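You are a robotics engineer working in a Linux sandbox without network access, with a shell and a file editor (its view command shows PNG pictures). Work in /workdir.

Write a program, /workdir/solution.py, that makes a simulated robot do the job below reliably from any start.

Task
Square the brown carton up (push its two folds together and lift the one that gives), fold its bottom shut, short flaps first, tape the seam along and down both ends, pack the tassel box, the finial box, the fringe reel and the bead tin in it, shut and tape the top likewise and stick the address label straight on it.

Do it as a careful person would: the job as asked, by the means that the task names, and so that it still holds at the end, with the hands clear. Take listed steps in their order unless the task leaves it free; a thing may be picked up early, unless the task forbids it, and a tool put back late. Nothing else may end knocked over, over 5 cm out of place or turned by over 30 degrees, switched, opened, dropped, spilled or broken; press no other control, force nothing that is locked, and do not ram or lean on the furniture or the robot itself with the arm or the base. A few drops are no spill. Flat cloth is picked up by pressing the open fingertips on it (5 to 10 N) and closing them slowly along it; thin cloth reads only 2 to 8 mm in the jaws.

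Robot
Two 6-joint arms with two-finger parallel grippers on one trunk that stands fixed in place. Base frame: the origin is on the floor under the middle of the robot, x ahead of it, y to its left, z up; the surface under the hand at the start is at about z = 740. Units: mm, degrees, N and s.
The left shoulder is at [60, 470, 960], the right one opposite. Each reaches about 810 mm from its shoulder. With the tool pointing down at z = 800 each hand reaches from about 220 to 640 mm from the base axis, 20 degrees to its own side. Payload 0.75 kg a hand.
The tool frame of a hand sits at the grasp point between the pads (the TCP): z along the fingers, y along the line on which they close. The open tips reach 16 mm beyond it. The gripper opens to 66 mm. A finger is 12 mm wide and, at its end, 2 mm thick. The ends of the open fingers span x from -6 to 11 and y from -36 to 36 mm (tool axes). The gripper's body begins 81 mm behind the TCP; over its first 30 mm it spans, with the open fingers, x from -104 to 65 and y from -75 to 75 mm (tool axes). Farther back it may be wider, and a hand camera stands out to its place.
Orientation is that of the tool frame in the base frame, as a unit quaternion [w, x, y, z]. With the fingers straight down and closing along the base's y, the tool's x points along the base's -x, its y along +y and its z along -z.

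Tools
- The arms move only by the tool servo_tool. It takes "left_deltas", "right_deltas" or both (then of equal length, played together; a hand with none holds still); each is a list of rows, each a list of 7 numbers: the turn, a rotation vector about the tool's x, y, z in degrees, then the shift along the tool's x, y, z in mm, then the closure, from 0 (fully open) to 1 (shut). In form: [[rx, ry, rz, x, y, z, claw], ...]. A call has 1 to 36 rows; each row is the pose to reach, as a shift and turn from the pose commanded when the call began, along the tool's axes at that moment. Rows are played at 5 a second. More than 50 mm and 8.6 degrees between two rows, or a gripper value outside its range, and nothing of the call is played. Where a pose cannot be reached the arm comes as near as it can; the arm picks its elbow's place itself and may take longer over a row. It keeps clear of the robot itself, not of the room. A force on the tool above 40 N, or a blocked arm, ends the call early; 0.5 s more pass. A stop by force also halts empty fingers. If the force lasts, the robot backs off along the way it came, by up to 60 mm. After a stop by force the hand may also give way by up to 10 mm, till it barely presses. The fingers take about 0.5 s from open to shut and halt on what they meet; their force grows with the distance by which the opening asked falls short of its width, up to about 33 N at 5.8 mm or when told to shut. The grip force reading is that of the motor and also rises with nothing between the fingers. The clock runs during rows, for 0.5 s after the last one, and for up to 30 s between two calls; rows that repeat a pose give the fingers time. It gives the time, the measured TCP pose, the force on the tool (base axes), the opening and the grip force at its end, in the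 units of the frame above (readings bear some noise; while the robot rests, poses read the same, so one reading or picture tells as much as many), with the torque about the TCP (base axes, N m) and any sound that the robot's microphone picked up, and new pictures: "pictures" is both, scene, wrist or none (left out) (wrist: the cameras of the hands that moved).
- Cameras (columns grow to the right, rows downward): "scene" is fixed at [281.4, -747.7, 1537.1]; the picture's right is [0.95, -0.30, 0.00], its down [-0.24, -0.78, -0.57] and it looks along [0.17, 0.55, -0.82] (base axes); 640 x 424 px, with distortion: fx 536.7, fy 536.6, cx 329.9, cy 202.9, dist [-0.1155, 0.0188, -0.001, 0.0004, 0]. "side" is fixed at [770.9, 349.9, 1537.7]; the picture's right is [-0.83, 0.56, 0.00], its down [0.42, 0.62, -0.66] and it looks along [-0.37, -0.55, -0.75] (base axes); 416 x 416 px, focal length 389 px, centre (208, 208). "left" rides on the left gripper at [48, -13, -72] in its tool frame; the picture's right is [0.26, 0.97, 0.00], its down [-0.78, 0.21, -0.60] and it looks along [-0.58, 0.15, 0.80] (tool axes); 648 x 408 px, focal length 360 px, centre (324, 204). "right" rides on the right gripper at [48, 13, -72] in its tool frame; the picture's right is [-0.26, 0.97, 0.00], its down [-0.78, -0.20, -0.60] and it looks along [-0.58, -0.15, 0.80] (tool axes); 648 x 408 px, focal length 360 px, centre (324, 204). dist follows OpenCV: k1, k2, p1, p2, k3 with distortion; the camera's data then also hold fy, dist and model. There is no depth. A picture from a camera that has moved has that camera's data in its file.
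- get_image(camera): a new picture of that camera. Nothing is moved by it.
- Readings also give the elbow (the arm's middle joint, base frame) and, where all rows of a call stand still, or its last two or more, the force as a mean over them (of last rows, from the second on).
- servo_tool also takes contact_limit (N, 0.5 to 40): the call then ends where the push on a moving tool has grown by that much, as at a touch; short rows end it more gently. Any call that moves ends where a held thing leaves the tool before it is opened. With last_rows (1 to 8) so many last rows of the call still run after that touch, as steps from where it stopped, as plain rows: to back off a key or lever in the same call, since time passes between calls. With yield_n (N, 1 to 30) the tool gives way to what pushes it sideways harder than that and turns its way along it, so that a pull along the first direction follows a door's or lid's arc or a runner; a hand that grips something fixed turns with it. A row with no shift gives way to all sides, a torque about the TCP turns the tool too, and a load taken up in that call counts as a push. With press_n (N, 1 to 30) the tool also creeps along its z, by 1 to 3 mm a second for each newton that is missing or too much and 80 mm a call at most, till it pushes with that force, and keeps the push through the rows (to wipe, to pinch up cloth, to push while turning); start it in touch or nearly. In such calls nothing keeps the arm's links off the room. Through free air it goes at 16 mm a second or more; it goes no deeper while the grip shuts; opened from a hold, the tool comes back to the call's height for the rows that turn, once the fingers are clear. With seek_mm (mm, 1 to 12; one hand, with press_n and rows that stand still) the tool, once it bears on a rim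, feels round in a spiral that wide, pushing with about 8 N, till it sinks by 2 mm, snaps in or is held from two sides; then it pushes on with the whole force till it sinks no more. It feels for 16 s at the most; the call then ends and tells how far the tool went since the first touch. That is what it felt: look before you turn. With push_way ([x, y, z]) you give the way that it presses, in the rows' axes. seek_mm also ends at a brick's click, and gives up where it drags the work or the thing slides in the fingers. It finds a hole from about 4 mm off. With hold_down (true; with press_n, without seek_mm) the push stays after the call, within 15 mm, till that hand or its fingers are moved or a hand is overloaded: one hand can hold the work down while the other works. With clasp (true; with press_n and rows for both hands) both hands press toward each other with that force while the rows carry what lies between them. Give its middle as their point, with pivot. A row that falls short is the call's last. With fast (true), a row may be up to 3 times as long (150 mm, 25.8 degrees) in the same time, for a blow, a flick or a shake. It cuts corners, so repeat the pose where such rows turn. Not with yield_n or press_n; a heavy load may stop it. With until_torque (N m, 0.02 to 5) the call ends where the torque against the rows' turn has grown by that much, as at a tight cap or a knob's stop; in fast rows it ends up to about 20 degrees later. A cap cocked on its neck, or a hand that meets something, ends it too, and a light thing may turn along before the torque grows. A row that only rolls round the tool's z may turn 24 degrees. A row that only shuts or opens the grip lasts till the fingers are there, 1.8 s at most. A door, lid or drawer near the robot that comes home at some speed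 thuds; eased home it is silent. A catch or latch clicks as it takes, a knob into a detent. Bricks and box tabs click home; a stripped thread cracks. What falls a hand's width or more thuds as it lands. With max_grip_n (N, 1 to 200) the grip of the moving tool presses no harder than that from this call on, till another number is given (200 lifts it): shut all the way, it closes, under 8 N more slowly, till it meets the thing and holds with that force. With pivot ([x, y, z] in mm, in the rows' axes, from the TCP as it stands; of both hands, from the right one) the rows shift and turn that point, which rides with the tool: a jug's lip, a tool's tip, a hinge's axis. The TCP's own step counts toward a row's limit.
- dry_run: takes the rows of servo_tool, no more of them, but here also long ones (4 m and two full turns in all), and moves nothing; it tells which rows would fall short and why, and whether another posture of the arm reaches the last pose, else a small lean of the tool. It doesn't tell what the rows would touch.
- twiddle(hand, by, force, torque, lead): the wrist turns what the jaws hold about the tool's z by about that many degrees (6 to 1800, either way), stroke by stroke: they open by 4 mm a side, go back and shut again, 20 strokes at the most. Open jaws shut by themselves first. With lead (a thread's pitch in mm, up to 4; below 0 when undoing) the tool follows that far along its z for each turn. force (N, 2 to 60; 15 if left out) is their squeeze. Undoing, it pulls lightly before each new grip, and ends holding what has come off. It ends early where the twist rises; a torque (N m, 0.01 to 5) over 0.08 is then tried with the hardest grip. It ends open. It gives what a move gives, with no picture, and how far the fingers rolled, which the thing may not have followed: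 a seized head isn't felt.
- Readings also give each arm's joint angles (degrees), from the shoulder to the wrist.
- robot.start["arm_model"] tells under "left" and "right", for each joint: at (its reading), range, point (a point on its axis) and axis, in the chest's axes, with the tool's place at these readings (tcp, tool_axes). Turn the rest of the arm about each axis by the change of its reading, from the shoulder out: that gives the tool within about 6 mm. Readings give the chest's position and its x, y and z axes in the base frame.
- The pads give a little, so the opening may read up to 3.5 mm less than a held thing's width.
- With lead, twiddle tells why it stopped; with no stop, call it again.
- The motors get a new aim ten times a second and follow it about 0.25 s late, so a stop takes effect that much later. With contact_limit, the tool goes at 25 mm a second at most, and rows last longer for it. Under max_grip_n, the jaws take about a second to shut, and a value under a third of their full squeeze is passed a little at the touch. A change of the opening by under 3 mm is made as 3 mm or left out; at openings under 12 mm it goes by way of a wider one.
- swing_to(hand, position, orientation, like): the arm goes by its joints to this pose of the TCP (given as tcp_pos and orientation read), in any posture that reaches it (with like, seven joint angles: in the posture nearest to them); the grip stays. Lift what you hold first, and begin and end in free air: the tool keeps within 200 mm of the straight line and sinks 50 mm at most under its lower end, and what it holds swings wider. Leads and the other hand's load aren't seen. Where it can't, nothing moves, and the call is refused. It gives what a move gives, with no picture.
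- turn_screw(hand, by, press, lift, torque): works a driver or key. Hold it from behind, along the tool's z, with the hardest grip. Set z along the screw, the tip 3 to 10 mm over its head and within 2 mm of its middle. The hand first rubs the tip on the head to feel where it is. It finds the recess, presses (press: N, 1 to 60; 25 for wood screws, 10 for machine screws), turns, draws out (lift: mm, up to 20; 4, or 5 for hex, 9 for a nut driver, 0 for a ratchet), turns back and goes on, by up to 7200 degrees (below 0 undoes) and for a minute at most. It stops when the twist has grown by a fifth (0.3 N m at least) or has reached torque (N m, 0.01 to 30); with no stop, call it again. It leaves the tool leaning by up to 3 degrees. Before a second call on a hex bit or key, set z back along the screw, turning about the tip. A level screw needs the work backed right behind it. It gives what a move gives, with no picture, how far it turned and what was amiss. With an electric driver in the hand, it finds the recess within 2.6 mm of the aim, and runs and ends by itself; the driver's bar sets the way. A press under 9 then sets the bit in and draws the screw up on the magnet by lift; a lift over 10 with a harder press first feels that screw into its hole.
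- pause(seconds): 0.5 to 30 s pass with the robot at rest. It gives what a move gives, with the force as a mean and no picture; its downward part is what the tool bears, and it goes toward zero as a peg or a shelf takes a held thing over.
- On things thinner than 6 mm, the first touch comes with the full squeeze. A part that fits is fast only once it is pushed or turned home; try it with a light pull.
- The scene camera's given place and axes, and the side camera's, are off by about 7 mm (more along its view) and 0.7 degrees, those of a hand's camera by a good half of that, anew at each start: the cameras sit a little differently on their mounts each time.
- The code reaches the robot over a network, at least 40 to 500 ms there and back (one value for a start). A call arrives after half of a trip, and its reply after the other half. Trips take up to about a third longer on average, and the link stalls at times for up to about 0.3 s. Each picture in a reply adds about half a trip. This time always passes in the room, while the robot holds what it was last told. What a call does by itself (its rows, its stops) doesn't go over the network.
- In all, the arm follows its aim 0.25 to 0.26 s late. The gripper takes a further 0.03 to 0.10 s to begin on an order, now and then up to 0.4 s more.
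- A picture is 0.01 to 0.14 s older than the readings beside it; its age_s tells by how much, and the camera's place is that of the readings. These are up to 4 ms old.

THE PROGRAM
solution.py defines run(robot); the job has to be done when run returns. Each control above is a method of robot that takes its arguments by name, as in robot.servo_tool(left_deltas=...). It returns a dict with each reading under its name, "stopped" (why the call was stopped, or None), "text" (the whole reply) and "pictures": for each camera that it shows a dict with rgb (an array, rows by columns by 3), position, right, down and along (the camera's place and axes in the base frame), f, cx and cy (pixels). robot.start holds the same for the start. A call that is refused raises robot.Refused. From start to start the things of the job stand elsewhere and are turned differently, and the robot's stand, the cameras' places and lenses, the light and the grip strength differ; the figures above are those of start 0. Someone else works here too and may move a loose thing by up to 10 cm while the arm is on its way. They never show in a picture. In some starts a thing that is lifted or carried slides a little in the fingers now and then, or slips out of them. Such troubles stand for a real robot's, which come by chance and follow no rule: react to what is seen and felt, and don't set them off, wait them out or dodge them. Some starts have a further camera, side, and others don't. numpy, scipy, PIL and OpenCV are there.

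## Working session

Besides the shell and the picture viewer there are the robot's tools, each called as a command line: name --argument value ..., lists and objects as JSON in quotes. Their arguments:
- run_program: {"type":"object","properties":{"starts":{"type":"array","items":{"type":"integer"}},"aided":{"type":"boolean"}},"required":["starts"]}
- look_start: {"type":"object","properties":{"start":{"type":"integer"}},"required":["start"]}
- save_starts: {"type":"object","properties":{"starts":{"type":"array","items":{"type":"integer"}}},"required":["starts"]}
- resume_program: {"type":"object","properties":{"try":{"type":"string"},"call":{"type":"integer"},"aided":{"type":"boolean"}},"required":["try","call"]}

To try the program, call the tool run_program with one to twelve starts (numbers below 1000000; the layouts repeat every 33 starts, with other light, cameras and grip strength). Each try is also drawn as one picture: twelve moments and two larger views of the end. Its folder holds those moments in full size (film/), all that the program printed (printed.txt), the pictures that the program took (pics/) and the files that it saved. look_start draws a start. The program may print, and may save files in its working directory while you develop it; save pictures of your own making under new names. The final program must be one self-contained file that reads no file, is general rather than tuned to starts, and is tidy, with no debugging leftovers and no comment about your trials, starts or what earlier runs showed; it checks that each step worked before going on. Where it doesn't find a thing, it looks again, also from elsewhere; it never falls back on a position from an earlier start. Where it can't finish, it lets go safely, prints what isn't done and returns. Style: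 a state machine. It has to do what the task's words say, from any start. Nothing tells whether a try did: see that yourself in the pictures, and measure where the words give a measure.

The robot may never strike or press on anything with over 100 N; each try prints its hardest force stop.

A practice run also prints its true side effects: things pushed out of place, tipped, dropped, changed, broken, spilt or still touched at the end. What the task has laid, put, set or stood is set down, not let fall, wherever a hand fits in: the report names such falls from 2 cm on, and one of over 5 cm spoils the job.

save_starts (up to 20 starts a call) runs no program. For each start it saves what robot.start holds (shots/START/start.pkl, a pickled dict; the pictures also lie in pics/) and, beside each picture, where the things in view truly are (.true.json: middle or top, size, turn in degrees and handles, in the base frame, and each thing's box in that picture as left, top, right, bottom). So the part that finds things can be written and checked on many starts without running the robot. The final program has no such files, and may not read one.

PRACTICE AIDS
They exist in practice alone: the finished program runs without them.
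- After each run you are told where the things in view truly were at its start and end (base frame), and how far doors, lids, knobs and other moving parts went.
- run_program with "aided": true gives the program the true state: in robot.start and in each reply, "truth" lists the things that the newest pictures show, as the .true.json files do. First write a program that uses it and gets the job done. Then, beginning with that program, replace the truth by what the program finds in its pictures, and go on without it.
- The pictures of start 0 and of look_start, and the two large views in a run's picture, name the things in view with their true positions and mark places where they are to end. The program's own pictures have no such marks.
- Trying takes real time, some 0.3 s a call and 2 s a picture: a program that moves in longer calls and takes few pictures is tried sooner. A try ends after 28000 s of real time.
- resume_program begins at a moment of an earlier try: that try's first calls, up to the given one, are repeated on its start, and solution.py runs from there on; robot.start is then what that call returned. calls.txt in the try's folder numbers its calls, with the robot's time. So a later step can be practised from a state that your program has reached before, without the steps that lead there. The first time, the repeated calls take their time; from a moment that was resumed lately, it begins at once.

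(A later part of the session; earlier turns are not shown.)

```bash
cd /workdir; cat src/30_seeing.py src/35_things.py
```

```text
# ---------------------------------------------------------------- seeing
# A thing is a set of convex parts. It is first spotted by its colour; then its outline is fitted to the pictures.

FINGERS_IN_VIEW = (((0, 78), (212, 78), (240, 115), (232, 155), (105, 408), (0, 408)),
                   ((408, 185), (425, 146), (458, 143), (648, 232), (648, 408), (428, 408)))  # open; left camera
TINTS = {"table": ((110, 205), (0.06, 0.52), 0.08), "tan": ((17, 47), (0.2, 0.6), 0.25),
         "purple": ((235, 320), (0.12, 1), 0.12), "yellow": ((45, 75), (0.15, 1), 0.2),
         "red": ((335, 14), (0.25, 1), 0.2)}  # hue, saturation, least value
ERROR_SPREAD = vec(1.5, 0.6, 0.6, 3, 1.2, 1.5, 5, 5, 3, 3, 3, 3, 0.3, 0.3, 0.3)
CELL = 2.5  # of the map of the table
MAP = np.stack(np.meshgrid(np.arange(130, 830, CELL), np.arange(-880, 520, CELL), 0.0), -1)[:, :, 0]


def covered(size, parts, margin=0):
    """The mask that convex sets of pixels cover."""
    mask = np.zeros(size, np.uint8)
    for pixels in parts:
        cv2.fillConvexPoly(mask, cv2.convexHull(np.round(np.clip(pixels, -9e3, 9e3) * 8).astype(np.int32)), 1, shift=3)
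    return cv2.dilate(mask, np.ones((2 * margin + 1,) * 2, np.uint8)) > 0


def sample(image, pixels, order=0, outside=0):
    return map_coordinates(image, [pixels[..., 1], pixels[..., 0]], order=order, cval=outside)


class Shot:
    """A picture of a hand's camera."""

    def __init__(self, arm, picture, other_balls):
        self.arm, self.joints = arm, arm.read
        axes = np.column_stack([picture[name] for name in ("right", "down", "along")])
        self.mount = arm.forward(arm.read).inverse() @ Pose(picture["position"], axes)
        self.focal, self.centre = picture["f"], vec(picture["cx"], picture["cy"]) - 0.5
        self.rgb = cv2.GaussianBlur(np.float32(picture["rgb"]) / 255, (0, 0), 0.7)
        self.hsv = cv2.cvtColor(self.rgb, cv2.COLOR_RGB2HSV)
        self.size = self.rgb.shape[:2]
        fingers = covered(self.size, [vec(*corners) for corners in FINGERS_IN_VIEW])[:, ::-arm.side]
        self.free = ~fingers & ~self.cover([block(middle, [1.8 * radius] * 3) for middle, radius in zip(*other_balls)], 6)

    def camera(self):
        errors = self.arm.errors
        return self.arm.true_pose(self.joints) @ Pose(self.mount.p + errors[9:12], turn(errors[12:]) @ self.mount.R)

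    def depth(self, points):
        return self.camera().inverse()(points)[..., 2]

    def project(self, points, camera=None):
        local = (camera or self.camera()).inverse()(points)
        return self.focal * local[..., :2] / np.maximum(local[..., 2:], 20) + self.centre

    def cover(self, parts, margin=0):
        camera = self.camera()
        ahead = [part for part in parts if camera.inverse()(part)[:, 2].max() > 30]
        return covered(self.size, [self.project(part, camera) for part in ahead], margin)

    def tinted(self, tint):
        hue, saturation, value = np.moveaxis(self.hsv, 2, 0)
        if tint == "white":
            table = np.median(np.append(value[self.tinted("table")], 0.6))
            return (value > 0.45 + 0.55 * table) & (saturation < 0.25)
        if tint == "not white":
            return ~self.tinted("white")
        if tint == "pale":  # glare bleaches yellow
            return self.tinted("white") | self.tinted("yellow")
        (low, high), (weakest, strongest), darkest = TINTS[tint]
        return ((hue - low) % 360 <= (high - low) % 360) & (saturation >= weakest) & (saturation <= strongest) & (value >= darkest)

    def beside(self, things):
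        """Where the picture is free of the robot and of these things."""
        return self.free & ~self.cover([part for thing in things for part in thing.parts()], 3)


class Look:
    """How a kind of thing shows.

    Its shape gives convex parts for x, y, yaw and `more` values, each a usual value and its spread; the last `loose`
    parts are too rough to be fitted. It is spotted by marks of a tint on a ground, at one of its yaws.
    """

    def __init__(self, shape, marks, tint, yaws, more=(), ground="table", loose=0):
        self.shape, self.marks, self.tint, self.yaws = shape, marks, tint, yaws
        self.more, self.ground, self.loose = np.reshape(more, (-1, 2)), ground, loose


class Thing:
    """A thing of some look at some place."""

    def __init__(self, look, x, y, yaw):
        self.look = look
        self.guess = vec(x, y, yaw, *look.more[:, 0])
        self.spread = vec(100, 100, 30 if len(look.yaws) > 1 else 0.01, *look.more[:, 1])
        self.values = self.guess.copy()

    def parts(self):
        return self.look.shape(*self.values)

    @property
    def place(self):
        return on_table(*self.values[:3])


def on_table(x, y, yaw):
    return Pose((x, y, TABLE), rot_z(yaw))


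def rigid(*parts):
    """The shape of a thing whose parts are given round the middle of its foot."""
    return lambda x, y, yaw: [on_table(x, y, yaw)(part) for part in parts]


def tint_maps(shots, height, tints, others):
    """For the cells of the map at a height: whether any picture shows them, and the share in which they have each tint."""
    counts, *votes = np.zeros((1 + len(tints), *MAP.shape[:2]), np.float32)
    for shot in shots:
        pixels = shot.project(MAP + height * UP)
        seen = sample(shot.beside(others), pixels) & (shot.depth(MAP + height * UP) > 30)
        counts += seen
        for tint, vote in zip(tints, votes):
            vote += seen & sample(shot.tinted(tint), pixels)
    return [np.minimum(counts, 1), *(vote / np.maximum(counts, 1) for vote in votes)]


def spot(shots, look, others=(), count=3):
    """The things of a look where its marks fit the pictures best, each with a score of up to 1."""
    def mean(image, mask):
        return cv2.filter2D(image, -1, mask / mask.sum(), borderType=cv2.BORDER_CONSTANT)

    height = TABLE + np.mean([mark[:, 2].max() for mark in look.marks])
    seen, own, ground = tint_maps(shots, height, (look.tint, look.ground), others)
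    half = int(max(np.linalg.norm(mark[:, :2], axis=1).max() for mark in look.marks) / CELL) + 9
    scores = []
    for yaw in look.yaws:
        outline = [(mark @ rot_z(yaw).T)[:, :2] / CELL + half for mark in look.marks]
        inside, near, far = (covered((2 * half + 1,) * 2, outline, margin) for margin in (0, 2, 7))
        scores.append(mean(own, inside) * mean(ground - own, far & ~near) / np.maximum(mean(seen, far & ~near), 0.5))
    best, found = np.max(scores, axis=0), []
    for _ in range(count):
        _, score, _, (column, row) = cv2.minMaxLoc(best)
        yaw = look.yaws[np.argmax([image[row, column] for image in scores])]
        found.append((score, Thing(look, *MAP[row, column, :2], yaw)))
        cv2.circle(best, (column, row), 14, 0, -1)
    return found


class Sighting:
    """Where a picture shows the outline of a thing, sought within a reach in pixels of where it should be."""

    def __init__(self, shot, thing, reach, others=()):
        self.shot, self.thing = shot, thing
        parts = thing.parts()
        corners = np.vstack(parts)
        pixels, depths = shot.project(corners), shot.depth(corners)
        ends, shares, first = [np.zeros((0, 2), int)], [np.zeros(0)], 0
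        for part in parts[:len(parts) - thing.look.loose]:
            hull = first + cv2.convexHull(np.float32(pixels[first:first + len(part)]), returnPoints=False).ravel()
            first += len(part)
            for a, b in zip(hull, np.roll(hull, -1)):
                length = np.linalg.norm(pixels[b] - pixels[a])
                if min(depths[[a, b]]) > 50 and length > 3:
                    count = max(int(length / 8), 1)
                    ends.append(np.tile((a, b), (count, 1)))
                    shares.append((np.arange(count) + 0.5) / count)
        self.ends, self.shares = np.vstack(ends), np.concatenate(shares)
        along = pixels[self.ends[:, 1]] - pixels[self.ends[:, 0]]
        self.normals = along[:, ::-1] * (1, -1) / np.linalg.norm(along, axis=1, keepdims=True)
        self.found = shot.project(self.points(corners))
        free, own = shot.beside(others), shot.cover(parts[:1] if thing.look.tint == "white" else parts)
        self.keep(np.all([sample(free & ~own, self.found + step * self.normals) for step in (2.5, 5)], axis=0))
        self.sought = len(self.found)
        self.search(reach, free)

    def keep(self, which):
        self.ends, self.shares, self.normals, self.found = (
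            field[which] for field in (self.ends, self.shares, self.normals, self.found))

    def search(self, reach, free):
        """Moves each point to the nearest step from the thing to its ground, and there to the colour between them."""
        shot = self.shot
        ground = shot.tinted("not white" if self.thing.look.tint == "white" else self.thing.look.ground)
        steps = np.arange(-reach - 3, reach + 4)
        lines = self.found[:, None] + (steps[:, None] + 0.5) * self.normals[:, None]
        outside, inside = (sliding_window_view(sample(mask & free, lines), 7, axis=1) for mask in (ground, ~ground))
        edges = inside[..., :3].all(2) & outside[..., 3:].all(2)
        nearest = np.argmin(np.abs(steps[3:-3]) + 1e3 * ~edges, axis=1)
        self.found = self.found + steps[3:-3][nearest, None] * self.normals
        self.keep(edges.any(1))
        fine = np.arange(-3, 3.1, 0.5)
        for _ in range(2):
            lines = self.found[:, None] + fine[:, None] * self.normals[:, None]
            colours = np.stack([sample(shot.rgb[..., channel], lines, 1) for channel in range(3)], -1)
            step = colours[:, 0] - colours[:, -1]
            share = ((colours - colours[:, -1:]) * step[:, None]).sum(2) / ((step ** 2).sum(1, keepdims=True) + 1e-6)
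            self.found = self.found + (np.clip(share, 0, 1).sum(1, keepdims=True) - len(fine) / 2) / 2 * self.normals

    def points(self, corners):
        shares = self.shares[:, None]
        return (1 - shares) * corners[self.ends[:, 0]] + shares * corners[self.ends[:, 1]]

    def misses(self, camera=None, corners=None):
        """By how many pixels the thing's outline lies outside what the picture shows."""
        points = self.points(np.vstack(self.thing.parts()) if corners is None else corners)
        return ((self.shot.project(points, camera) - self.found) * self.normals).sum(1)


def nudged(values, compute):
    """What is computed with each of the values made a hundredth greater in turn."""
    results = []
    for i in range(len(values)):
        values[i] += 0.01
        results.append(compute())
        values[i] -= 0.01
    return results


def adjust(sightings, scale, arms=()):
    """Moves the things, and the errors of these arms, till the outlines fit; misses beyond the scale count little."""
    sightings = [sighting for sighting in sightings if len(sighting.found)]
    unknowns = {arm: (arm.errors, np.zeros(len(ERROR_SPREAD)), ERROR_SPREAD) for arm in arms}
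    unknowns.update({s.thing: (s.thing.values, s.thing.guess, s.thing.spread) for s in sightings})
    if not sightings:
        return
    bounds = np.cumsum([0, *(len(values) for values, _, _ in unknowns.values())])
    columns = {owner: np.arange(low, high) for owner, low, high in zip(unknowns, bounds, bounds[1:])}
    for _ in range(3):
        values, guess, spread = (np.concatenate(field) for field in zip(*unknowns.values()))
        matrix, slope = np.diag(spread ** -2.0), (values - guess) / spread ** 2
        shapes = {thing: [np.vstack(parts) for parts in (thing.parts(), *nudged(thing.values, thing.parts))]
                  for thing in {s.thing for s in sightings}}
        cameras = {shot: [shot.camera(), *(nudged(shot.arm.errors, shot.camera) if shot.arm in arms else ())]
                   for shot in {s.shot for s in sightings}}
        for s in sightings:
            (camera, *other_cameras), (corners, *other_corners) = cameras[s.shot], shapes[s.thing]
            misses = s.misses(camera, corners)
            changes = 100 * (np.array([*(s.misses(camera, other) for other in other_corners),
                                       *(s.misses(other, corners) for other in other_cameras)]) - misses)
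            which = np.r_[columns[s.thing], columns.get(s.shot.arm, np.zeros(0, int))]
            weighted = changes / (1 + (misses / scale) ** 2) / max(scale, 1.5) ** 2
            matrix[np.ix_(which, which)] += weighted @ changes.T
            slope[which] += weighted @ misses
        step = np.linalg.solve(matrix, slope)
        for owner, (values, _, _) in unknowns.items():
            values -= step[columns[owner]]


def fit(shots, things, reaches=(24, 12, 6, 4), arms=(), others=()):
    """Fits things to pictures, coarse to fine; gives the last sightings."""
    for reach in reaches:
        sightings = [Sighting(shot, thing, reach, [other for other in (*things, *others) if other is not thing])
                     for shot in shots for thing in things]
        adjust(sightings, reach / 4, arms)
    return sightings


def agreement(sightings):
    """The number of outline points that lie where the pictures show an edge, and their share."""
    near = sum(int((np.abs(sighting.misses()) < 2).sum()) for sighting in sightings)
    return near, near / max(sum(sighting.sought for sighting in sightings), 1)


def locate(shots, looks, others=(), expected=None):
    """The thing of one of these looks that the pictures show, or None; it is first sought where it is expected."""
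    def worth(thing):
        near, share = agreement(fit(shots, [thing], (30, 15, 8, 4), others=others))
        return share * min(near / 20, 1)

    rated = []
    if expected is not None:
        for thing in (Thing(look, *expected) for look in looks):
            rated.append((worth(thing), thing))
            if rated[-1][0] > 0.8:
                break
    if not any(fitting > 0.6 for fitting, _ in rated):
        spotted = [(worth(thing), score, thing) for look in looks for score, thing in spot(shots, look, others) if score > 0.12]
        rated = [(fitting * score, thing) for fitting, score, thing in spotted if fitting > 0.55]
    return max(rated, key=lambda pair: pair[0], default=(0, None))[1]


def view(arm, eye, target, roll=0.0):
    """The hand's pose that has its camera at the eye, with the target between and above the fingertips."""
    along, right = unit((-0.58, -0.15 * arm.side, 0.8)), unit((-0.26 * arm.side, 0.97, 0))
    mount = Pose((48, 13 * arm.side, -72), axes_zy(along, np.cross(along, right)))
    sight = vec(*target) - vec(*eye)
    outward = heading(azimuth(vec(*target) - arm.shoulder) + roll)
    return Pose(eye, axes_zy(sight, outward + UP)) @ Pose((0, 0, 0), rot_x(-10)) @ mount.inverse()
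# ---------------------------------------------------------------- the things of the job
# The carton's frame: origin amid the walls, x to the left wall, y to the back wall, z to the top.
# Any other thing's frame: origin amid its foot, x along its length, z up.

LENGTH, WIDTH, CARD, FLAP, SLOT = 240.0, 170.0, 3.5, 85.0, 3.0  # inside measures; the card's thickness
LONG_HINGE, SHORT_HINGE = 51.0, 47.0  # from the walls' middle
STANDING = {"bottom": 876.0, "top": 792.5}  # the height of the walls' middle with that end up
FLAT = 2.0  # degrees between the walls of the flat carton
FLAT_LENGTH = LENGTH + WIDTH
GOODS = {"tassel box": (90, 48, 30), "finial box": (75, 45, 35), "fringe reel": (54, 54, 38), "bead tin": (54, 54, 34)}
LABEL = (114.5, 76.5, 75.0)  # the third is its height on the feeder; its x runs from the free end onto the feeder


def carton_parts(carton, wall=90.0, top=(0, 0, 0, 0), bottom=(0, 0, 0, 0)):
    """Walls and flaps, going round from the front over the left; a flap's angle is 0 in line with its wall."""
    parts = []
    for i, way in enumerate((0, 180 - wall, 180, -wall)):
        length, depth, hinge = (WIDTH, LENGTH, SHORT_HINGE) if i % 2 else (LENGTH, WIDTH, LONG_HINGE)
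        inward = heading((180 - wall, 180, -wall, 0)[i])
        side = carton @ Pose(-depth / 2 * inward, rot_z(way)) @ Pose((0, -CARD / 2, 0))
        parts.append(side(block((0, 0, 0), (length, CARD, 2 * hinge))))
        for sign, angle in ((1, top[i]), (-1, bottom[i])):
            flap = side @ Pose((0, 0, sign * hinge), rot_x(-sign * angle))
            parts.append(flap(block((0, 0, sign * FLAP / 2), (length - 2 * SLOT, CARD, FLAP))))
    return parts


def pose_of(stance):
    """A stance is x, y, z, yaw and the roll about the carton's length."""
    return Pose(stance[:3], rot_z(stance[3]) @ rot_x(stance[4]))


def lying_stance(x, y, yaw, wall):
    """That of the carton whose front wall lies on the table, with its middle at x, y."""
    c, s = cos_sin(wall)
    return vec(*on_table(x, y, yaw)((-c * WIDTH / 2, 0, CARD + s * WIDTH / 2)), yaw, 90)


def lying_look(wall, spread):
    def shape(x, y, yaw, wall):
        return carton_parts(pose_of(lying_stance(x, y, yaw, wall)), wall)

    c, s = cos_sin(wall)
    marks = [block((-c * WIDTH / 2, 0, 5), (LENGTH + c * WIDTH, 268, 10 + s * WIDTH))]
    return Look(shape, marks, "tan", range(45, 136, 3), [(wall, spread)])


def standing_look(end, short, long):
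    """The carton with that end up and its flaps there at about these angles."""
    def shape(x, y, yaw, wall, *flaps):
        return carton_parts(Pose((x, y, STANDING[end]), rot_z(yaw)), wall, flaps, [90 * (end == "top")] * 4)

    marks = [block((0, 0, STANDING[end] - TABLE), (LENGTH, WIDTH, 1))]
    return Look(shape, marks, "tan", range(70, 161, 6), [(90, 2), *[(long, 6), (short, 4)] * 2])


def good_look(name, tint):
    length, width, height = size = GOODS[name]
    part = (block if length > width else drum)((0, 0, height / 2), size)
    if tint == "white":
        part = drum((0, 0, height), (length - 2, width - 2, 0.1))
    return Look(rigid(part), [part], tint, range(0, 180, 10 if length > width else 180))


GUN_HANDLE = np.vstack([block((-91.3, -17, 29), size) for size in ((122.5, 22, 26), (122.5, 16, 32))])
GUN_PARTS = (drum((35.5, 10.5, 29), (108, 108, 49)), GUN_HANDLE, drum((140.5, -49.5, 29), (23.5, 23.5, 52)),
             block((-10, -4, 2), (76, 62, 4)), block((102, -22, 27), (70, 56, 54)))
LABEL_SHEET = block((0, 0, 0), (*LABEL[:2], 0.1))
FEEDER_PARTS = (LABEL_SHEET + LABEL[2] * UP, block((26, 0, LABEL[2] / 2), (118, 120, LABEL[2] - 1)))
LOOKS = {"carton": lying_look(FLAT, 0.3),
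         "label": Look(rigid(*FEEDER_PARTS), FEEDER_PARTS[:1], "white", range(-85, 91, 5), ground="not white", loose=1),
         "tape gun": Look(rigid(*GUN_PARTS), [drum((35.5, 10.5, 29), (72, 72, 50)), GUN_HANDLE], "red", range(-90, 91, 5), loose=2),
         "tassel box": good_look("tassel box", "purple"), "fringe reel": good_look("fringe reel", "tan"),
         "finial box": good_look("finial box", "pale"), "bead tin": good_look("bead tin", "white")}
```

```bash
cd /workdir; cat src/38_survey.py src/39_scene.py src/40_carton.py
```

```text
# ---------------------------------------------------------------- looking round

SURVEY = (  # for the left and the right camera: its place, the spot on the table that it looks at, its roll
    (((280, 230, 1300), (390, 0), 120), ((450, -510, 1300), (430, -400), -120)),
    (((280, 240, 1260), (370, 180), 90), ((330, -250, 1300), (510, -170), -120)),
    (((400, 20, 1010), (490, -110), 90), ((500, -380, 1180), (390, -110), -120)),
    (((490, 160, 1020), (410, -10), 120), ((390, -370, 1040), (490, -310), -150)),
    (((250, 320, 1000), (470, -100), -150), ((490, -200, 1010), (440, -120), 30)),
    (((350, 50, 1050), (450, 90), -120), ((270, -620, 1010), (400, -180), -120)),
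    (((440, 340, 990), (450, -120), 150), ((250, -140, 990), (450, -230), 60)))
LOOKOUTS = {"left": ((330, 290), (540, 230), (340, 60), (540, 20), (400, -130)),
            "right": ((540, -640), (420, -520), (520, -330), (400, -130))}  # spots that are searched from above


def snap(robot, arm):
    other = robot.other(arm)
    return Shot(arm, robot.link.get_image(camera=arm.name)["pictures"][arm.name], other.balls(other.read))


def look_from(robot, **poses):
    robot.travel(**{name: [Way(pose, OPENING)] for name, pose in poses.items()})
    return [snap(robot, robot.arms[name]) for name in poses]


def stand_by(robot, arm):
    """Takes a hand out of the other one's way, unless it is high up on its own side."""
    _, y, z = arm.aimed.p
    if -arm.side * y < 280 or z < 950:
        robot.travel(**{arm.name: [Way(tip_at((340, -380 * arm.side, 1000), aim(20 * arm.side, 15)), OPENING)]})


def look_round(robot):
    """Pictures from many postures, taken well over whatever stands on the table."""
    robot.things["unseen"] = Solid(Pose(TABLE * UP), block((500, 0, 40), (800, 1800, 90)))
    shots = []
    for pair in SURVEY:
        shots += look_from(robot, **{name: view(robot.arms[name], eye, (*target, TABLE), roll)
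                                     for name, (eye, target, roll) in zip(HANDS, pair)})
    del robot.things["unseen"]
    return shots


def best_view(robot, arm, eye, target):
    """Of the hand's poses with the camera at the eye, the one that suits the arm."""
    def worth(pose):
        q = arm.best_track([pose])[0]
        return min(arm.room(q), q[4] - 10, robot.clearance(arm, q) / 2, 20) - np.abs(q - arm.goal).max() / 30

    return max((view(arm, eye, target, roll) for roll in range(-180, 180, 30)), key=worth)


def overview(robot, arm, spot, height=480):
    """The hand's pose for a look down on a spot (x, y) of the table."""
    target = vec(*spot[:2], TABLE)
    back = (arm.shoulder - target) * (1, 1, 0)
    return best_view(robot, arm, target + unit(back) * max(np.linalg.norm(back) - 430, 60) + height * UP, target)


def carton_view(robot, arm, middle):
    """The hand's pose for a look at the carton from its own side."""
    return best_view(robot, arm, vec(middle[0] - 40, middle[1] - 360 * arm.side, middle[2] + 340), middle)


def calibrate(shots, arms):
    """Finds the errors of the arms' readings: those with which all pictures agree on where the things lie."""
    spotted = {name: spot(shots[:4], LOOKS[name], count=1)[0] for name in ("carton", "label", "tassel box", "fringe reel")}
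    things = [thing for name, (score, thing) in spotted.items() if name == "carton" or score > 0.45]
    fit(shots[:4], things, (48, 32), arms)
    for count in range(4, len(shots) + 1, 2):
        fit(shots[:count], things, (24, 12), arms)
    if agreement(fit(shots, things[:1], (6,), arms, things))[1] < 0.6:
        raise Trouble("the pictures do not agree on a flat carton")
    seen = {"carton": things[0]}
    for name in [name for name in LOOKS if name not in seen]:
        thing = locate([shot for shot in shots if shot.camera().R[2, 2] < -0.75], [LOOKS[name]], list(seen.values()))
        if thing:
            seen[name] = thing
    fit(shots, list(seen.values()), (6, 4, 4), arms)
    return seen
class Scene:
    """The things as they were last seen; the robot keeps clear of them."""

    def __init__(self, robot):
        self.robot, self.things = robot, {}

    def __getitem__(self, name):
        return self.things[name]

    def note(self, name, thing):
        self.things[name] = thing
        self.robot.things[name] = Solid(thing.place, *map(thing.place.inverse(), thing.parts()))

    def forget(self, name):
        self.things.pop(name, None)
        self.robot.things.pop(name, None)

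    def others(self, name):
        return [thing for other, thing in self.things.items() if other != name]

    def see(self, name, shots, looks=None):
        """Seeks a thing in these pictures, first where it should be; tells whether it is there."""
        expected = self[name].values[:3] if name in self.things else None
        thing = locate(shots, looks or [LOOKS[name]], self.others(name), expected)
        if thing:
            self.note(name, thing)
        return thing is not None

    def search(self, name, looks=None):
        """Looks down on where a thing was last seen, then on one spot of the table after another."""
        hands = HANDS[::-1] if name == "tape gun" else HANDS
        spots = [(hand, spot) for hand in hands for spot in LOOKOUTS[hand]]
        if name in self.things:
            spots.insert(0, (hands[0], self[name].values[:2]))
        for hand, spot in spots:
            arm = self.robot.arms[hand]
            if len(arm.carried) == 0 and self.see(name, look_from(self.robot, **{hand: overview(self.robot, arm, spot)}), looks):
                return
        raise Trouble(f"the {name} is nowhere to be seen")

    def approach(self, name, go_near):
        """Gives a thing's place once a last look shows it where `go_near`, which gives the hand it used, has gone."""
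        for _ in range(5):
            before = self[name].place
            if not self.see(name, [snap(self.robot, go_near(before))]):
                self.search(name)
            elif before.apart(self[name].place)[0] < 10 and abs(wrap(before.yaw - self[name].place.yaw, 180)) < 10:
                return self[name].place
        raise Trouble(f"the {name} does not keep still")
# ---------------------------------------------------------------- handling the carton
# The seam's frame: origin amid the upper opening at the long flaps' hinges, x along the seam, z up.

CLASP = 18.0  # N
CRADLE = 22.0  # degrees from the carton's length at which a hand meets a corner


def seam_of(stance):
    return Pose(stance[:3] + LONG_HINGE * UP, rot_z(stance[3]))


def raised(way, by):
    return Way(way.pose.shifted(by * UP), gap=way.gap)


def drag_carton(robot, place, stops):
    """Presses on the middle of the flat carton and draws it over the table, its place going by these stops (x, y)."""
    def way(stop, height, push=0.0):
        point = place(((LENGTH - FLAT_LENGTH) / 2, 0, height)) + vec(*(stop - place.p[:2]), 0)
        return Way(tip_at(point, aim(30, 0)), OPENING, -push * UP)

    arm, start = robot.right, place.p[:2]
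    robot.travel(right=[way(start, 60), way(start, 10), way(stops[-1], 10)])
    robot.go(arm, way(start, 11), way(start, 9, 9), *(way(stop, 9, 9) for stop in stops), way(stops[-1], 14), speed=60)
    robot.go(arm, way(stops[-1], 70))


def stop_way(place, out=0.0, height=0.0):
    """The left hand as a stop at the lying carton's left fold."""
    return Way(tip_at(place((LENGTH / 2 + 4 + out, 10, 4 + height)), aim(-85, 38, -90)), 0)


def fold_way(place, angle, inset, up, lean=25.0, push=0.0):
    """The right fold, with the wall at an angle, lies between the right hand's fingertips."""
    axes = aim(0, lean, 90)
    c, s = cos_sin(angle)
    lower_tip = vec(inset - LENGTH / 2 - WIDTH * c, 0, WIDTH * s + up - 2)
    return Way(place @ tip_at(lower_tip + 30 * np.sign(axes[2, 1]) * axes[:, 1], axes), 60, -push * UP)


def square_carton(robot, place, wall):
    """Pushes the folds together, lifts the right one and takes it well past upright, as the creases spring back."""
    def fold(*spec):
        return fold_way(place, *spec)

    left, right = robot.left, robot.right
    lifting = [fold(angle, np.interp(angle, (70, 92), (10, 12)), np.interp(angle, (15, 70, 92), (3, 0, -4)))
               for angle in np.linspace(wall + 4, 92, 14)]
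    over = [fold(92, 8, -10, 10, 10), *(fold(angle, 8, 3, 3, 10) for angle in (100, 108, 116, 124, 131))]
    robot.travel(left=[stop_way(place, 20, 60), stop_way(place)], right=[fold(wall, -15, 60), *lifting, *over])
    robot.move({"left": stop_way(place, 11, 16), "right": fold(wall, -15, 16), "speed": 90},
               {"left": stop_way(place, 8), "right": fold(wall, -12, 1)},
               {"left": stop_way(place), "right": fold(wall, 8, 1)}, speed=40)
    robot.go(right, *lifting[:2], speed=40)
    robot.go(right, *lifting[2:], over[0], speed=90)
    robot.go(left, stop_way(place, 60, 20), stop_way(place, 100, 150))
    robot.go(right, *over[1:], speed=70)
    robot.go(right, *(over[-1].pose.shifted(place.R @ step) for step in ((-5, 0, 0), (-70, 0, 50), (-110, 0, 100))), speed=80)


def carry_carton(robot, start, end, height, way, styles, force, wide=25.0):
    """Takes the carton between both hands from one stance to the other; each hand holds in the style that suits it."""
    def worth(arm, style):
        track = arm.best_track([way(arm, carton, 0, *style) for carton in (first, *between[::2], last)])
        free = min(robot.clearance(arm, q, leave_out=("carton",)) for q in track)
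        measures = vec(arm.track_room(track), 0.7 * free, np.abs(track[:, 4]).min() - 5)
        return min(*measures, 15) + np.minimum(measures, 40).sum() / 100

    def both(carton, push=0.0, out=0.0, **pace):
        poses = {name: way(arm, carton, out, *chosen[name]) for name, arm in robot.arms.items()}
        across = unit(poses["right"]((0, 0, TIP)) - poses["left"]((0, 0, TIP)))
        return {"left": Way(poses["left"], OPENING, push * across), "right": Way(poses["right"], OPENING, -push * across), **pace}

    first, last = pose_of(start), pose_of(end)
    count = int(np.max(np.abs(end - start) / (14, 14, np.inf, 5.5, 5.5))) + 2
    between = [pose_of(vec(x, y, height, yaw, roll)) for x, y, _, yaw, roll in np.linspace(start, end, count)]
    chosen = {name: max(styles, key=lambda style: worth(arm, style)) for name, arm in robot.arms.items()}
    carrying = [both(carton, force) for carton in between]
    robot.travel(**{name: [leg[name] for leg in (both(first, out=wide), *carrying, both(last))] for name in HANDS})
    robot.move(both(first, speed=40), both(first, force, rows=3), both(between[0], force, speed=80), *carrying[1:],
               both(last.shifted(min(height - end[2], 15) * UP), force, speed=100), both(last, force, speed=30),
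               both(last, rows=3), both(last, out=25, speed=50))


def turn_carton(robot, start, end, twists, spot, wide=25.0):
    """Clasps the carton at a spot (y, z) of its end walls, lifts it and turns it about its length.

    Only fingers that are nearly square to the wall bear on their rubber; the twists are about the carton's x.
    """
    def way(arm, carton, out, roll, twist):
        point = (-arm.side * (LENGTH / 2 + CARD + 1 + out), *spot)
        downward = (carton.R @ rot_x(twist))[2, 2]
        return carton @ tip_at(point, rot_x(twist) @ aim(90 - 90 * arm.side, 90 - 12 * downward, roll))

    carry_carton(robot, start, end, 925, way, list(product((0, 180), twists)), CLASP, wide)


def slide_carton(robot, start, end):
    """Cradles two opposite corners of the standing carton between open fingers and slides it over the table."""
    def way(arm, carton, out, pitch, roll):
        hand = Pose(carton.p + 28 * UP, rot_z(carton.yaw + 90 + 90 * arm.side))
        c, s = cos_sin(CRADLE)
        corner = vec(LENGTH / 2 + CARD, -WIDTH / 2 - CARD, 0)
        point = corner + OPENING / 2 * vec(-s, c, 0) + (out + 6 * cos_sin(pitch)[1]) * heading(-CRADLE)
        return hand @ tip_at(point, aim(180 - CRADLE, 90 - pitch, roll))

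    carry_carton(robot, start, end, start[2], way, list(product((15, 24, 32, 38), (0, 180))), 4)


def flap_way(seam, inward, angle, radius, axes, off, gap, push=0.0, along=0.0):
    """Fingertips on the outside of the flap that folds towards the azimuth `inward` of the seam's frame."""
    n = heading(inward)
    hinge = -n * LENGTH / 2 + (SHORT_HINGE - LONG_HINGE) * UP if inward % 180 == 0 else -n * WIDTH / 2
    c, s = cos_sin(angle)
    outward = s * UP - c * n
    point = hinge + radius * (s * n + c * UP) + (CARD + off) * outward + vec(along, 0, 0)
    return Way(seam @ tip_at(point, axes), gap=gap, push=-push * seam.R @ outward)


def play(robot, legs, **options):
    """Travels to the first leg and plays the others."""
    robot.travel(**{name: [leg[name] for leg in legs if name in leg] for name in HANDS if name in legs[0]})
    return robot.move(*legs[1:], **options)


def fold_short_flaps(robot, seam):
    """Bends both short flaps right down inside, so that they spring back to about level."""
    def both(angle, off=None, push=1.0):
        lean = np.interp(angle, (60, 90, 168), (35, 30, 1))
        off = np.interp(angle, (60, 168), (3, 6)) if off is None else off
        push *= np.interp(angle, (0, 25, 110, 168), (0, 3, 4, 7))
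        return {"left": flap_way(seam, 180, angle, 50, aim(180, lean), off, 20, push),
                "right": flap_way(seam, 0, angle, 50, aim(0, lean, 180), off, 20, push)}

    above = {name: raised(way, 75) for name, way in both(0, 35).items()}
    down = [both(angle) for angle in (*range(0, 166, 15), 168)]
    robot.travel(**{name: [above[name], *(leg[name] for leg in down)] for name in HANDS})
    robot.move(both(0, 20))
    robot.move(*down, speed=50, spin=20)
    robot.move(*(both(angle, push=0) for angle in range(150, 44, -15)),
               {name: raised(way, 70) for name, way in both(45).items()}, speed=90)


def long_way(seam, name, angle, radius=66, push=0.0, off=4.0):
    """The left hand folds the long flap on the far side, the right hand the near one."""
    inward, towards = (90, 155) if name == "left" else (-90, -25)
    return flap_way(seam, inward, angle, radius, aim(towards, 55), off, 0, push)


def hold_way(seam, height, gap, push=0.0):
    """The left fingertips astride the seam, on both long flaps."""
    return Way(seam @ tip_at((50, 0, height + 7), aim(180, 40)), gap=gap, push=-push * UP)


def fold_long_flaps(robot, seam):
    """Starts each long flap while the other hand backs the carton up, low on its flap; then folds both flat."""
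    def both(left, right):
        return {"left": long_way(seam, "left", *left), "right": long_way(seam, "right", *right)}

    above = {name: raised(long_way(seam, name, 0, off=25), 60) for name in HANDS}
    first = [both((0, 36, 0), (0, 66, 0)), both((4, 36, 5), (10, 66, 5)), both((8, 36, 9), (20, 66, 9)),
             both((8, 36, 8), (35, 66, 9)), both((6, 36, 6), (50, 66, 9)), both((4, 36, 3), (60, 66, 9))]
    second = [both((0, 66, 0), (45, 36, 5)), both((10, 66, 5), (45, 36, 8)), both((20, 66, 9), (45, 36, 12)),
              both((35, 66, 9), (45, 36, 11)), both((50, 66, 9), (50, 45, 10))]
    flat = [both((angle, 66, 9), (angle, 66, 9)) for angle in (62, 76, 90)]
    robot.travel(left=[above["left"], *(leg["left"] for leg in first + flat), hold_way(seam, 0, 34)],
                 right=[above["right"], *(leg["right"] for leg in first + flat)])
    robot.move(both((0, 36, 0, 15), (0, 66, 0, 15)))
    robot.move(*first, speed=45)
    robot.move(*second, speed=45)
    robot.move(*flat, speed=45)
    robot.go(robot.left, *(long_way(seam, "left", angle, push=push) for angle, push in ((70, 5), (45, 0), (30, 0))),
             hold_way(seam, 70, OPENING), speed=90)
    robot.go(robot.left, hold_way(seam, 45, OPENING), hold_way(seam, 20, 50, 5), hold_way(seam, 0, 34, 10), speed=50)
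    right = long_way(seam, "right", 90)
    robot.move({"left": hold_way(seam, 0, 34, 22), "right": right, "rows": 4},
               {"right": Way(right.pose.shifted(seam.R @ vec(-70, 30, 100)))})
```

```bash
cd /workdir; cat src/50_tape.py src/60_goods.py src/70_label.py src/80_places.py
```

```text
# ---------------------------------------------------------------- the tape gun
# The gun's frame, as it lies on its side: x to the nose, z up.

ROLLER = vec(141.5, -50.5, 0)
ROLLER_RADIUS = 12.0
GUN_WEIGHT = 4.5
GUN_HEIGHT = 29.0  # of its frame over the table
GUN_BALLS = np.array([(35, 10, 0, 56), (100, -25, 0, 36), (140, -50, 0, 26), (-90, -17, 0, 18), (-138, -17, 0, 18)])
HANDLE_HOLD = (-42, -17, -11)
HANDLE_WIDTH = 22.0


def gun_grip(arm, gun):
    """The hand's pose in the gun's frame and the joints for it, with the wrist bent the way that taping needs."""
    for lean, twist in product((36, 32, 40, 28), sorted(range(-12, 13, 2), key=abs)):
        tracks = arm.postures([gun @ tip_at(HANDLE_HOLD, aim(twist, lean, 180))])
        q = max((track[0] for track in tracks), key=lambda q: q[4])
        if q[4] > 15 and arm.room(q) > 2:
            return tip_at(HANDLE_HOLD, aim(0, lean, 180)), q
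    raise Trouble("the tape gun is out of reach")


def hover_over_gun(robot, gun):
    arm = robot.right
    _, q = gun_grip(arm, gun)
    robot.reach({"right": Way(arm.hover(q, 200), OPENING)})
    robot.go(arm, arm.hover(q, 130), arm.hover(q, 75), speed=120)
    return arm


def take_gun(robot, gun):
    """Takes the gun from under the right hand; gives the grip and the joints at which it lay."""
    arm = robot.right
    grip, q = gun_grip(arm, gun)
    robot.go(arm, *(arm.hover(q, height) for height in (60, 25, 0)), speed=100)
    robot.set_gap(arm, 0, rows=5)
    if abs(arm.gap - HANDLE_WIDTH) > 5:
        raise Trouble("the tape gun is not in the fingers")
    in_hand = grip.inverse()
    arm.load, arm.point = (GUN_WEIGHT, in_hand((10, 0, 0))), in_hand(ROLLER)
    arm.carried = np.column_stack([in_hand(GUN_BALLS[:, :3]), GUN_BALLS[:, 3]])
    robot.go(arm, *(arm.hover(q, height) for height in (25, 60, 120, 250)), speed=120)
    return grip, q


def roller_way(seam, grip, x, z, tilt, normal=0.0, press=0.0, pull=0.0):
    """The roller's axis at x, z from the middle of the shut face, the handle `tilt` over the way it goes."""
    c, s = cos_sin(tilt)
    axes = np.array([[-c, -s, 0], [0, 0, 1], [-s, c, 0]])
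    gun = Pose(vec(x, -3, z + CARD / 2) - axes @ ROLLER, axes)
    c, s = cos_sin(normal)
    return Way(seam @ gun @ grip, push=seam.R @ (press * vec(c, 0, -s) + pull * vec(s, 0, c)))


def steady_way(seam, height, push=0.0, brace=0.0):
    """The left fingertips on the far long flap, out of the gun's way."""
    return Way(seam @ tip_at((75, -62, height + 7), aim(125, 48)), gap=20, push=seam.R @ vec(brace, 0, -push))


def tape_seam(robot, seam, grip):
    """One strip: up the right end, along the seam and down the left end, where lifting the gun cuts it.

    The gun twists in the fingers unless it pushes lengthwise, so it is turned in the air at each edge.
    """
    def roller(*spec):
        return roller_way(seam, grip, *spec)

    left, right = robot.left, robot.right
    wall, leg, top = LENGTH / 2 + CARD + ROLLER_RADIUS, -50, ROLLER_RADIUS
    robot.travel(right=[roller(-175, 90, 110), roller(-wall, leg, 132), roller(0, top, 80), roller(wall, leg, 28)])
    robot.go(right, roller(-165, 0, 125), roller(-150, leg, 132))
    holding = left.pose((0, 0, TIP))
    robot.move({"right": roller(-wall, leg, 132)}, {"right": roller(-wall, leg, 132, 0, 11), "rows": 4},
               {"right": roller(-wall, -34, 136, 0, 11)}, speed=30)
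    robot.heard.clear()
    robot.go(right, roller(-wall, 0, 144, 0, 11), speed=30)
    robot.go(right, roller(-126, 14, 144, 0, 5), roller(-116, 26, 138), speed=30)
    along = seam.R[:, 0]
    seam = seam.shifted(along * 0.6 * np.clip((left.pose((0, 0, TIP)) - holding) @ along, -12, 12))
    robot.go(right, roller(-112, 27, 84), roller(-111, 23, 84))
    robot.move({"right": roller(-111, top, 84, 90, 6), "rows": 5}, {"rows": 2},
               {"right": roller(-10, top, 80, 90, 6, 1)}, speed=40)
    longer = (seam.inverse() @ right.pose @ grip.inverse())(ROLLER)[2] - top - CARD / 2
    grip = grip.shifted(vec(-np.clip(longer, -6, 6), 0, 0))
    robot.go(left, hold_way(seam, 30, 34), steady_way(seam, 30), steady_way(seam, 0), speed=100)
    robot.move({"left": steady_way(seam, 0, 22), "rows": 3}, {"right": roller(110, top, 78, 90, 7, 1)},
               {"right": roller(128, 9, 78, 90, 7, 1)}, {"right": roller(146, 6, 78)}, speed=40)
    robot.go(right, roller(146, -4, 18))
    robot.move({"right": roller(wall, -4, 18), "rows": 2},
               {"right": roller(wall, -4, 18, 180, 11), "left": steady_way(seam, 0, 22, 2), "rows": 5}, {"rows": 2}, speed=30)
    robot.go(right, roller(wall, -34, 24, 180, 11), speed=30)
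    unbroken = "rip" in robot.heard and "snap" not in robot.heard
    robot.move({"right": roller(wall, leg, 28, 180, 11)}, {"rows": 2}, speed=30)
    robot.move({"right": roller(148, leg + 5, 32), "left": steady_way(seam, 0, 10), "rows": 3},
               {"right": roller(168, -20, 45)}, {"right": roller(165, 45, 55)}, {"right": roller(90, 110, 70)},
               {"right": roller(-20, 140, 85), "left": steady_way(seam, 80)}, speed=120)
    return unbroken


def return_gun(robot, q):
    arm = robot.right
    robot.reach({"right": Way(arm.hover(q, 250))})
    robot.go(arm, *(arm.hover(q, height) for height in (120, 60, 25)), speed=120)
    robot.go(arm, arm.hover(q, 0), speed=30)
    let_go(robot, arm, OPENING)
    robot.go(arm, *(arm.hover(q, height) for height in (25, 60, 120, 200)), speed=120)
# ---------------------------------------------------------------- the goods

GENTLE_GRIP, FULL_GRIP = 12, 200
HOLD_DEPTH = 25.0  # how far the fingertips reach down a good's sides
HOLD_LEAN = 15.0
FLOOR = TABLE + 2 * CARD


def good_way(name, place, above=0.0, gap=None, lean=HOLD_LEAN):
    return Way(place @ tip_at((0, 0, GOODS[name][2] - HOLD_DEPTH + above), aim(0, lean)), gap=gap)


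class Hold:
    """A good in one hand's fingers, which lean along it."""

    def __init__(self, robot, name, arm, lean):
        self.robot, self.name, self.arm, self.lean = robot, name, arm, lean

    def way(self, place, above=0.0, gap=None):
        return good_way(self.name, place, above, gap, self.lean)

    def turns(self, place):
        """The good's place, turned in each way in which the hand can take it."""
        length, width, _ = GOODS[self.name]
        return [place @ Pose((0, 0, 0), rot_z(angle)) for angle in range(0, 360, 180 if length > width else 15)]

    def ease(self, place):
        """Over 0 if the joints have room and the hand is clear of the neighbours."""
        arm = self.arm
        track = max(arm.postures([self.way(place, above).pose for above in (0, 65)]), key=lambda track: track[0][4])
        free = self.robot.clearance(arm, track[0], leave_out=(self.name, "table"))
        return min(arm.track_room(track) - 5, np.abs(track[:, 4]).min() - 5, free, 15)

    def best_turn(self, place):
        outward = azimuth(place.p - self.arm.shoulder)
        return max(self.turns(place), key=lambda turned: self.ease(turned) - abs(wrap(turned.yaw - outward)) / 30)

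    def hover(self, place):
        place = self.best_turn(place)
        self.robot.travel(**{self.arm.name: [self.way(place, 65, OPENING), self.way(place)]})

    def pick(self, place):
        """Takes the good from under the hand and lifts it a little."""
        robot, arm = self.robot, self.arm
        length, width, height = GOODS[self.name]
        place = min(self.turns(place), key=lambda turned: self.way(turned).pose.apart(arm.aimed)[1])
        robot.go(arm, self.way(place, 40), self.way(place), speed=70)
        robot.move({arm.name: Way(gap=0)}, {"rows": 5}, max_grip_n=GENTLE_GRIP)
        if abs(arm.gap - width) > 6:
            raise Trouble(f"the {self.name} is not between the fingers")
        arm.carried = np.array([(x, 0, TIP - HOLD_DEPTH + height / 2, width * 0.6) for x in (-length / 4, length / 4)])
        robot.go(arm, self.way(place, 60), speed=100)

    def put(self, place):
        robot, arm, place = self.robot, self.arm, self.best_turn(place)
        robot.travel(**{arm.name: [self.way(place, 55), self.way(place)]})
        robot.move({arm.name: self.way(place, 10), "speed": 100}, {arm.name: self.way(place, -2), "speed": 30})
        let_go(robot, arm, OPENING)
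        robot.go(arm, self.way(place, 65), speed=100)

    @property
    def fit_to_stow(self):
        return self.arm is self.robot.left and self.lean == HOLD_LEAN


def hold_for(robot, name, place):
    """The hold that a good is stowed in, or else one that reaches it."""
    holds = [Hold(robot, name, arm, lean) for arm in (robot.left, robot.right) for lean in (HOLD_LEAN, 25, 35)]
    return max(holds, key=lambda hold: min(hold.ease(hold.best_turn(place)), 0))


def let_go(robot, arm, gap):
    arm.empty()
    arm.gap_goal = arm.gap
    robot.move({arm.name: Way(gap=gap)}, {"rows": 3}, max_grip_n=FULL_GRIP)


def shove(robot, floor, side, width):
    """Pushes a box from the middle to a long wall with the back of an opening finger; the hand keeps to the middle."""
    def way(across, height, gap):
        axes = rot_x(side * np.degrees(np.arctan2(across, 112))) @ aim(0, HOLD_LEAN)
        return Way(floor @ tip_at((0, side * across, height), axes), gap=gap)

    start, end = -1 - width / 2, WIDTH / 2 - width - 34
    robot.go(robot.left, way(0, 50, None), way(start, 50, 0), way(start, 12, 0), speed=65)
    robot.move({"left": way(end, 12, 52), "rows": 10}, {"rows": 1}, {"left": way(0, 50, 40), "speed": 70})


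def stow(robot, name, stance):
    """Sets the good that is held into the carton.

    The boxes go along the long walls and the round goods on one another between them,
    which leaves the short flaps room to be bent down inside.
    """
    arm = robot.left
    floor = Pose((*stance[:2], FLOOR), rot_z(stance[3] + 180))
    side = {"tassel box": 1, "finial box": -1}.get(name, 0)
    level = {"fringe reel": -CARD, "bead tin": GOODS["fringe reel"][2] - CARD}.get(name, 0)
    place = floor @ Pose((0, 5 * side if side else -1.5, level))
    column = [good_way(name, place, above, lean=HOLD_LEAN + above * 0.07) for above in np.linspace(215 - level, 12, 5)]
    robot.travel(left=column)
    robot.go(arm, *column[1:], speed=90)
    robot.go(arm, good_way(name, place, -2), speed=30)
    let_go(robot, arm, arm.gap + 12)
    if side:
        shove(robot, floor, side, GOODS[name][1])
    robot.go(arm, *(Way(way.pose) for way in column[-2::-1]), speed=120)
# ---------------------------------------------------------------- the label
# The label's frame: origin amid it, x along it from the end that stands out over the feeder, z up.

LABEL_HOLD = 14.0  # how far the fingertips reach onto the free end
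LABEL_PITCH = 12.0
LABEL_SPOT = Pose((8, -41, CARD / 2), rot_z(180))  # in the seam's frame: on the far long flap, along the seam


def label_grip(robot, label, spot):
    """The left hand's pose in the label's frame: one finger over its free end and one under it."""
    def worth(grip):
        path = [label, label @ Pose((-55, 0, 8)), label @ Pose((-80, 0, 110)), spot.shifted(90 * UP)]
        track = arm.best_track([place @ grip for place in path])
        free = min(robot.clearance(arm, q, leave_out=("table", "label")) for q in track)
        return min(arm.track_room(track), free, 15) - abs(azimuth(grip.R[:, 2])) / 20

    arm = robot.left
    return max((tip_at((LABEL_HOLD - LABEL[0] / 2, 0, 0), rot_y(LABEL_PITCH) @ aim(skew, 90, roll))
                for skew, roll in product(range(-50, 31, 10), (90, -90))), key=worth)


def hover_over_label(robot, place):
    robot.travel(left=[Way(overview(robot, robot.left, place.p, 300), OPENING)])
    return robot.left


def label_way(label, grip, back, up, gap=None):
    return Way(label @ Pose((-back, 0, up)) @ grip, gap)


def take_label(robot, label, grip, spot):
    """Peels the label off its feeder and brings it over the spot."""
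    arm = robot.left
    robot.travel(left=[label_way(label, grip, *step) for step in ((35, 0, 26), (0, 0), (80, 110))])
    robot.go(arm, label_way(label, grip, 0, 0), speed=40)
    robot.set_gap(arm, 0, rows=4)
    robot.go(arm, label_way(label, grip, 55, 8), label_way(label, grip, 75, 35), speed=40)
    robot.go(arm, label_way(label, grip, 80, 110), label_way(spot, grip, 0, 90), speed=95)


def stick_label(robot, spot, grip):
    """Lays the label down; the right hand pins its far end while the left one slips out, then dabs it on."""
    def dab(along, height, push=0.0):
        return Way(spot @ tip_at((along, 0, height + 3), aim(180, 30)), gap=40, push=-push * UP)

    left, right = robot.left, robot.right
    robot.travel(right=[dab(90, 90), dab(-45, 0)])
    robot.go(left, label_way(spot, grip, -2, 50), label_way(spot, grip, 0, 22), speed=40)
    robot.go(right, dab(44, 25), speed=100)
    robot.move({"right": dab(44, 0)}, {"right": dab(44, 0, 7), "rows": 3},
               {"left": label_way(spot, grip, 0, 28, 14), "rows": 3},
               {"left": label_way(spot, grip, 30, 28)}, {"left": label_way(spot, grip, 60, 45)}, speed=30)
    robot.go(left, label_way(spot, grip, 110, 110), speed=100)
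    legs = []
    for here, there in ((44, 22), (22, 0), (0, -22), (-22, -44)):
        legs += [{"right": dab(here, 10), "rows": 2}, {"right": dab(there, 10)}, {"right": dab(there, 0, 7), "rows": 3}, {"rows": 1}]
    robot.move(*legs, {"right": dab(-44, 10), "rows": 2}, {"right": dab(-30, 70)}, speed=70)
# ---------------------------------------------------------------- where the work is done
# A place is x, y and yaw. A zone is a patch of the table in the frame of a place.

STANDING_PLACE = vec(368, -82, 105)  # near enough for the left hand to bend a short flap in
PACKING_PLACE = vec(360, -72, 122)  # near enough for it to reach the floor


def zone(x, y, length, width):
    return block((x, y, 0), (length, width, 0))


FOOT = zone(0, 0, LENGTH + 2 * CARD, WIDTH + 2 * CARD)
FLAT_FOOT = zone((LENGTH - FLAT_LENGTH) / 2, 0, FLAT_LENGTH, 2 * (LONG_HINGE + FLAP))
OPENING_ZONES = (FLAT_FOOT, zone(145, 0, 50, 272), zone(200, 10, 165, 80), zone(-315, 0, 50, 40))
STOP_CAMERA_ZONE = zone(195, -55, 50, 100)
TURNING_ZONES = (zone(0, 0, 247, 250), zone(0, 0, 600, 110))
CLOSING_ZONES = (FOOT, zone(195, -118, 110, 90), zone(-195, 118, 110, 90))
PACKING_ZONE = zone(0, 0, 247 + 110, 177 + 110)


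def area(*outlines):
    """The cells of the map that lie within convex outlines."""
    return covered(MAP.shape[:2], [(points[:, :2] - MAP[0, 0, :2]) / CELL for points in outlines])


def zones_at(place, *zones):
    return [on_table(*place)(patch) for patch in zones]


def swept(patch, places):
    """The outlines that a zone sweeps on its way from place to place."""
    return [np.vstack([on_table(*place)(patch) for place in np.linspace(a, b, 4)]) for a, b in zip(places, places[1:])]


def room_round(taken):
    """How far each cell lies from those that are taken; below 0 within them."""
    outside, inside = (cv2.distanceTransform(np.uint8(mask), cv2.DIST_L2, 5) for mask in (~taken, taken))
    return CELL * (outside - inside)


def table_in(shots, things):
    """The cells of the map that belong to the table's top."""
    _, share = tint_maps(shots, TABLE, ("table",), things)
    patches = cv2.morphologyEx(np.uint8(share > 0.6), cv2.MORPH_OPEN, np.ones((7, 7), np.uint8))
    _, labels = cv2.connectedComponents(patches)
    sizes = np.bincount(labels.ravel())
    return area(MAP[(labels > 0) & (sizes[labels] > sizes[1:].max() / 5)])


class Plan:
    """Places for the carton that keep it and the hands off the things that stay."""

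    def __init__(self, scene):
        self.scene = scene
        edges = [scene.robot.things[name].distance(MAP.reshape(-1, 3) + (TABLE + 70) * UP) < 0 for name in ("platform", "leaflet")]
        standing = area(*scene["label"].parts(), *scene["tape gun"].parts())
        self.room = room_round(standing | np.any(edges, axis=0).reshape(standing.shape))
        self.closing = self.choose((392, -160, 131), (380, 392, 404), range(-180, -134, 5), CLOSING_ZONES)
        self.turning = self.choose((388, -150, 100), (368, 378, 388, 400), range(-240, -89, 10), TURNING_ZONES)
        self.opening = scene["carton"].values[:3].copy()
        self.drag = []

    def clearance(self, outlines):
        return self.room[area(*outlines)].min()

    def choose(self, wish, xs, ys, zones):
        return max((vec(x, y, wish[2]) for x, y in product(xs, ys)),
                   key=lambda place: min(self.clearance(zones_at(place, *zones)), 20) - np.linalg.norm(place - wish) / 12)

    def choose_opening(self):
        """Where the flat carton is squared up, and the stops on its way there."""
        def worth(place):
            reach = left.room(left.joints_for(stop_way(on_table(*place)).pose))
            return min(self.clearance(zones_at(place, *OPENING_ZONES, STOP_CAMERA_ZONE)), 3 * (reach - 14), 440 - place[0], place[1] + 260, -40 - place[1], 20)

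        left, now = self.scene.robot.left, self.scene["carton"].values[:3].copy()
        best = max((vec(x, y, now[2]) for x, y in product(range(370, 421, 10), range(-250, -49, 10))),
                   key=lambda place: worth(place) - np.linalg.norm(place - now) / 100)
        self.opening, self.drag = now, []
        if worth(now) < worth(best) - 12:
            corners = (best, vec(best[0], *now[1:]), vec(now[0], *best[1:]))
            corner = max(corners, key=lambda corner: min(self.clearance(swept(FLAT_FOOT, (now, corner, best))), 10))
            self.opening, self.drag = best, [corner[:2], best[:2]]

    def claimed(self):
        """The cells that the carton and the hands on it will need."""
        return area(*swept(FLAT_FOOT, (self.scene["carton"].values[:3], *(vec(*stop, self.opening[2]) for stop in self.drag))),
                    *zones_at(self.opening, *OPENING_ZONES), *zones_at(self.turning, *TURNING_ZONES[1:]),
                    *swept(FOOT, (self.opening, STANDING_PLACE, self.closing, self.turning, PACKING_PLACE, self.closing)),
                    *zones_at(PACKING_PLACE, PACKING_ZONE))

    def in_the_way(self):
        """The goods that lie where the work will be, from left to right."""
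        claimed = self.claimed()
        names = [name for name in GOODS if name in self.scene.things and claimed[area(*self.scene[name].parts())].any()]
        return sorted(names, key=lambda name: -self.scene[name].values[1])

    def parking(self, name, table, arm):
        """A free place for a good within the left hand's easy reach, with room for the fingers on either side."""
        robot, (length, width, _) = self.scene.robot, GOODS[name]
        things = area(*(part for thing in self.scene.others(name) for part in thing.parts()))
        rooms = [room_round(things) - 12, room_round(~table) - 5, self.room - 25]
        if arm is robot.left:
            rooms.append(room_round(self.claimed()) + 5)
        near, far, off = (np.linalg.norm(MAP[..., :2] - point[:2], axis=2)
                          for point in (robot.left.shoulder, arm.shoulder, self.scene[name].values))
        options = []
        for yaw in range(-90, 90, 15):
            foot = covered((49, 49), [on_table(0, 0, yaw)(zone(0, 0, *size))[:, :2] / CELL + 24
                                      for size in ((0.9 * length, width), (20, width + 25))])
            worth = np.min([cv2.erode(np.float32(np.min(rooms, axis=0)), np.uint8(foot)), near - 230, 570 - near, 590 - far], axis=0)
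            _, most, _, (column, row) = cv2.minMaxLoc(np.minimum(worth, 15) - off / 60)
            askew = abs(wrap(yaw - azimuth(MAP[row, column] - arm.shoulder), 180))
            options.append((most - askew / 20, vec(*MAP[row, column, :2], yaw)))
        return max(options, key=lambda option: option[0])[1]
```

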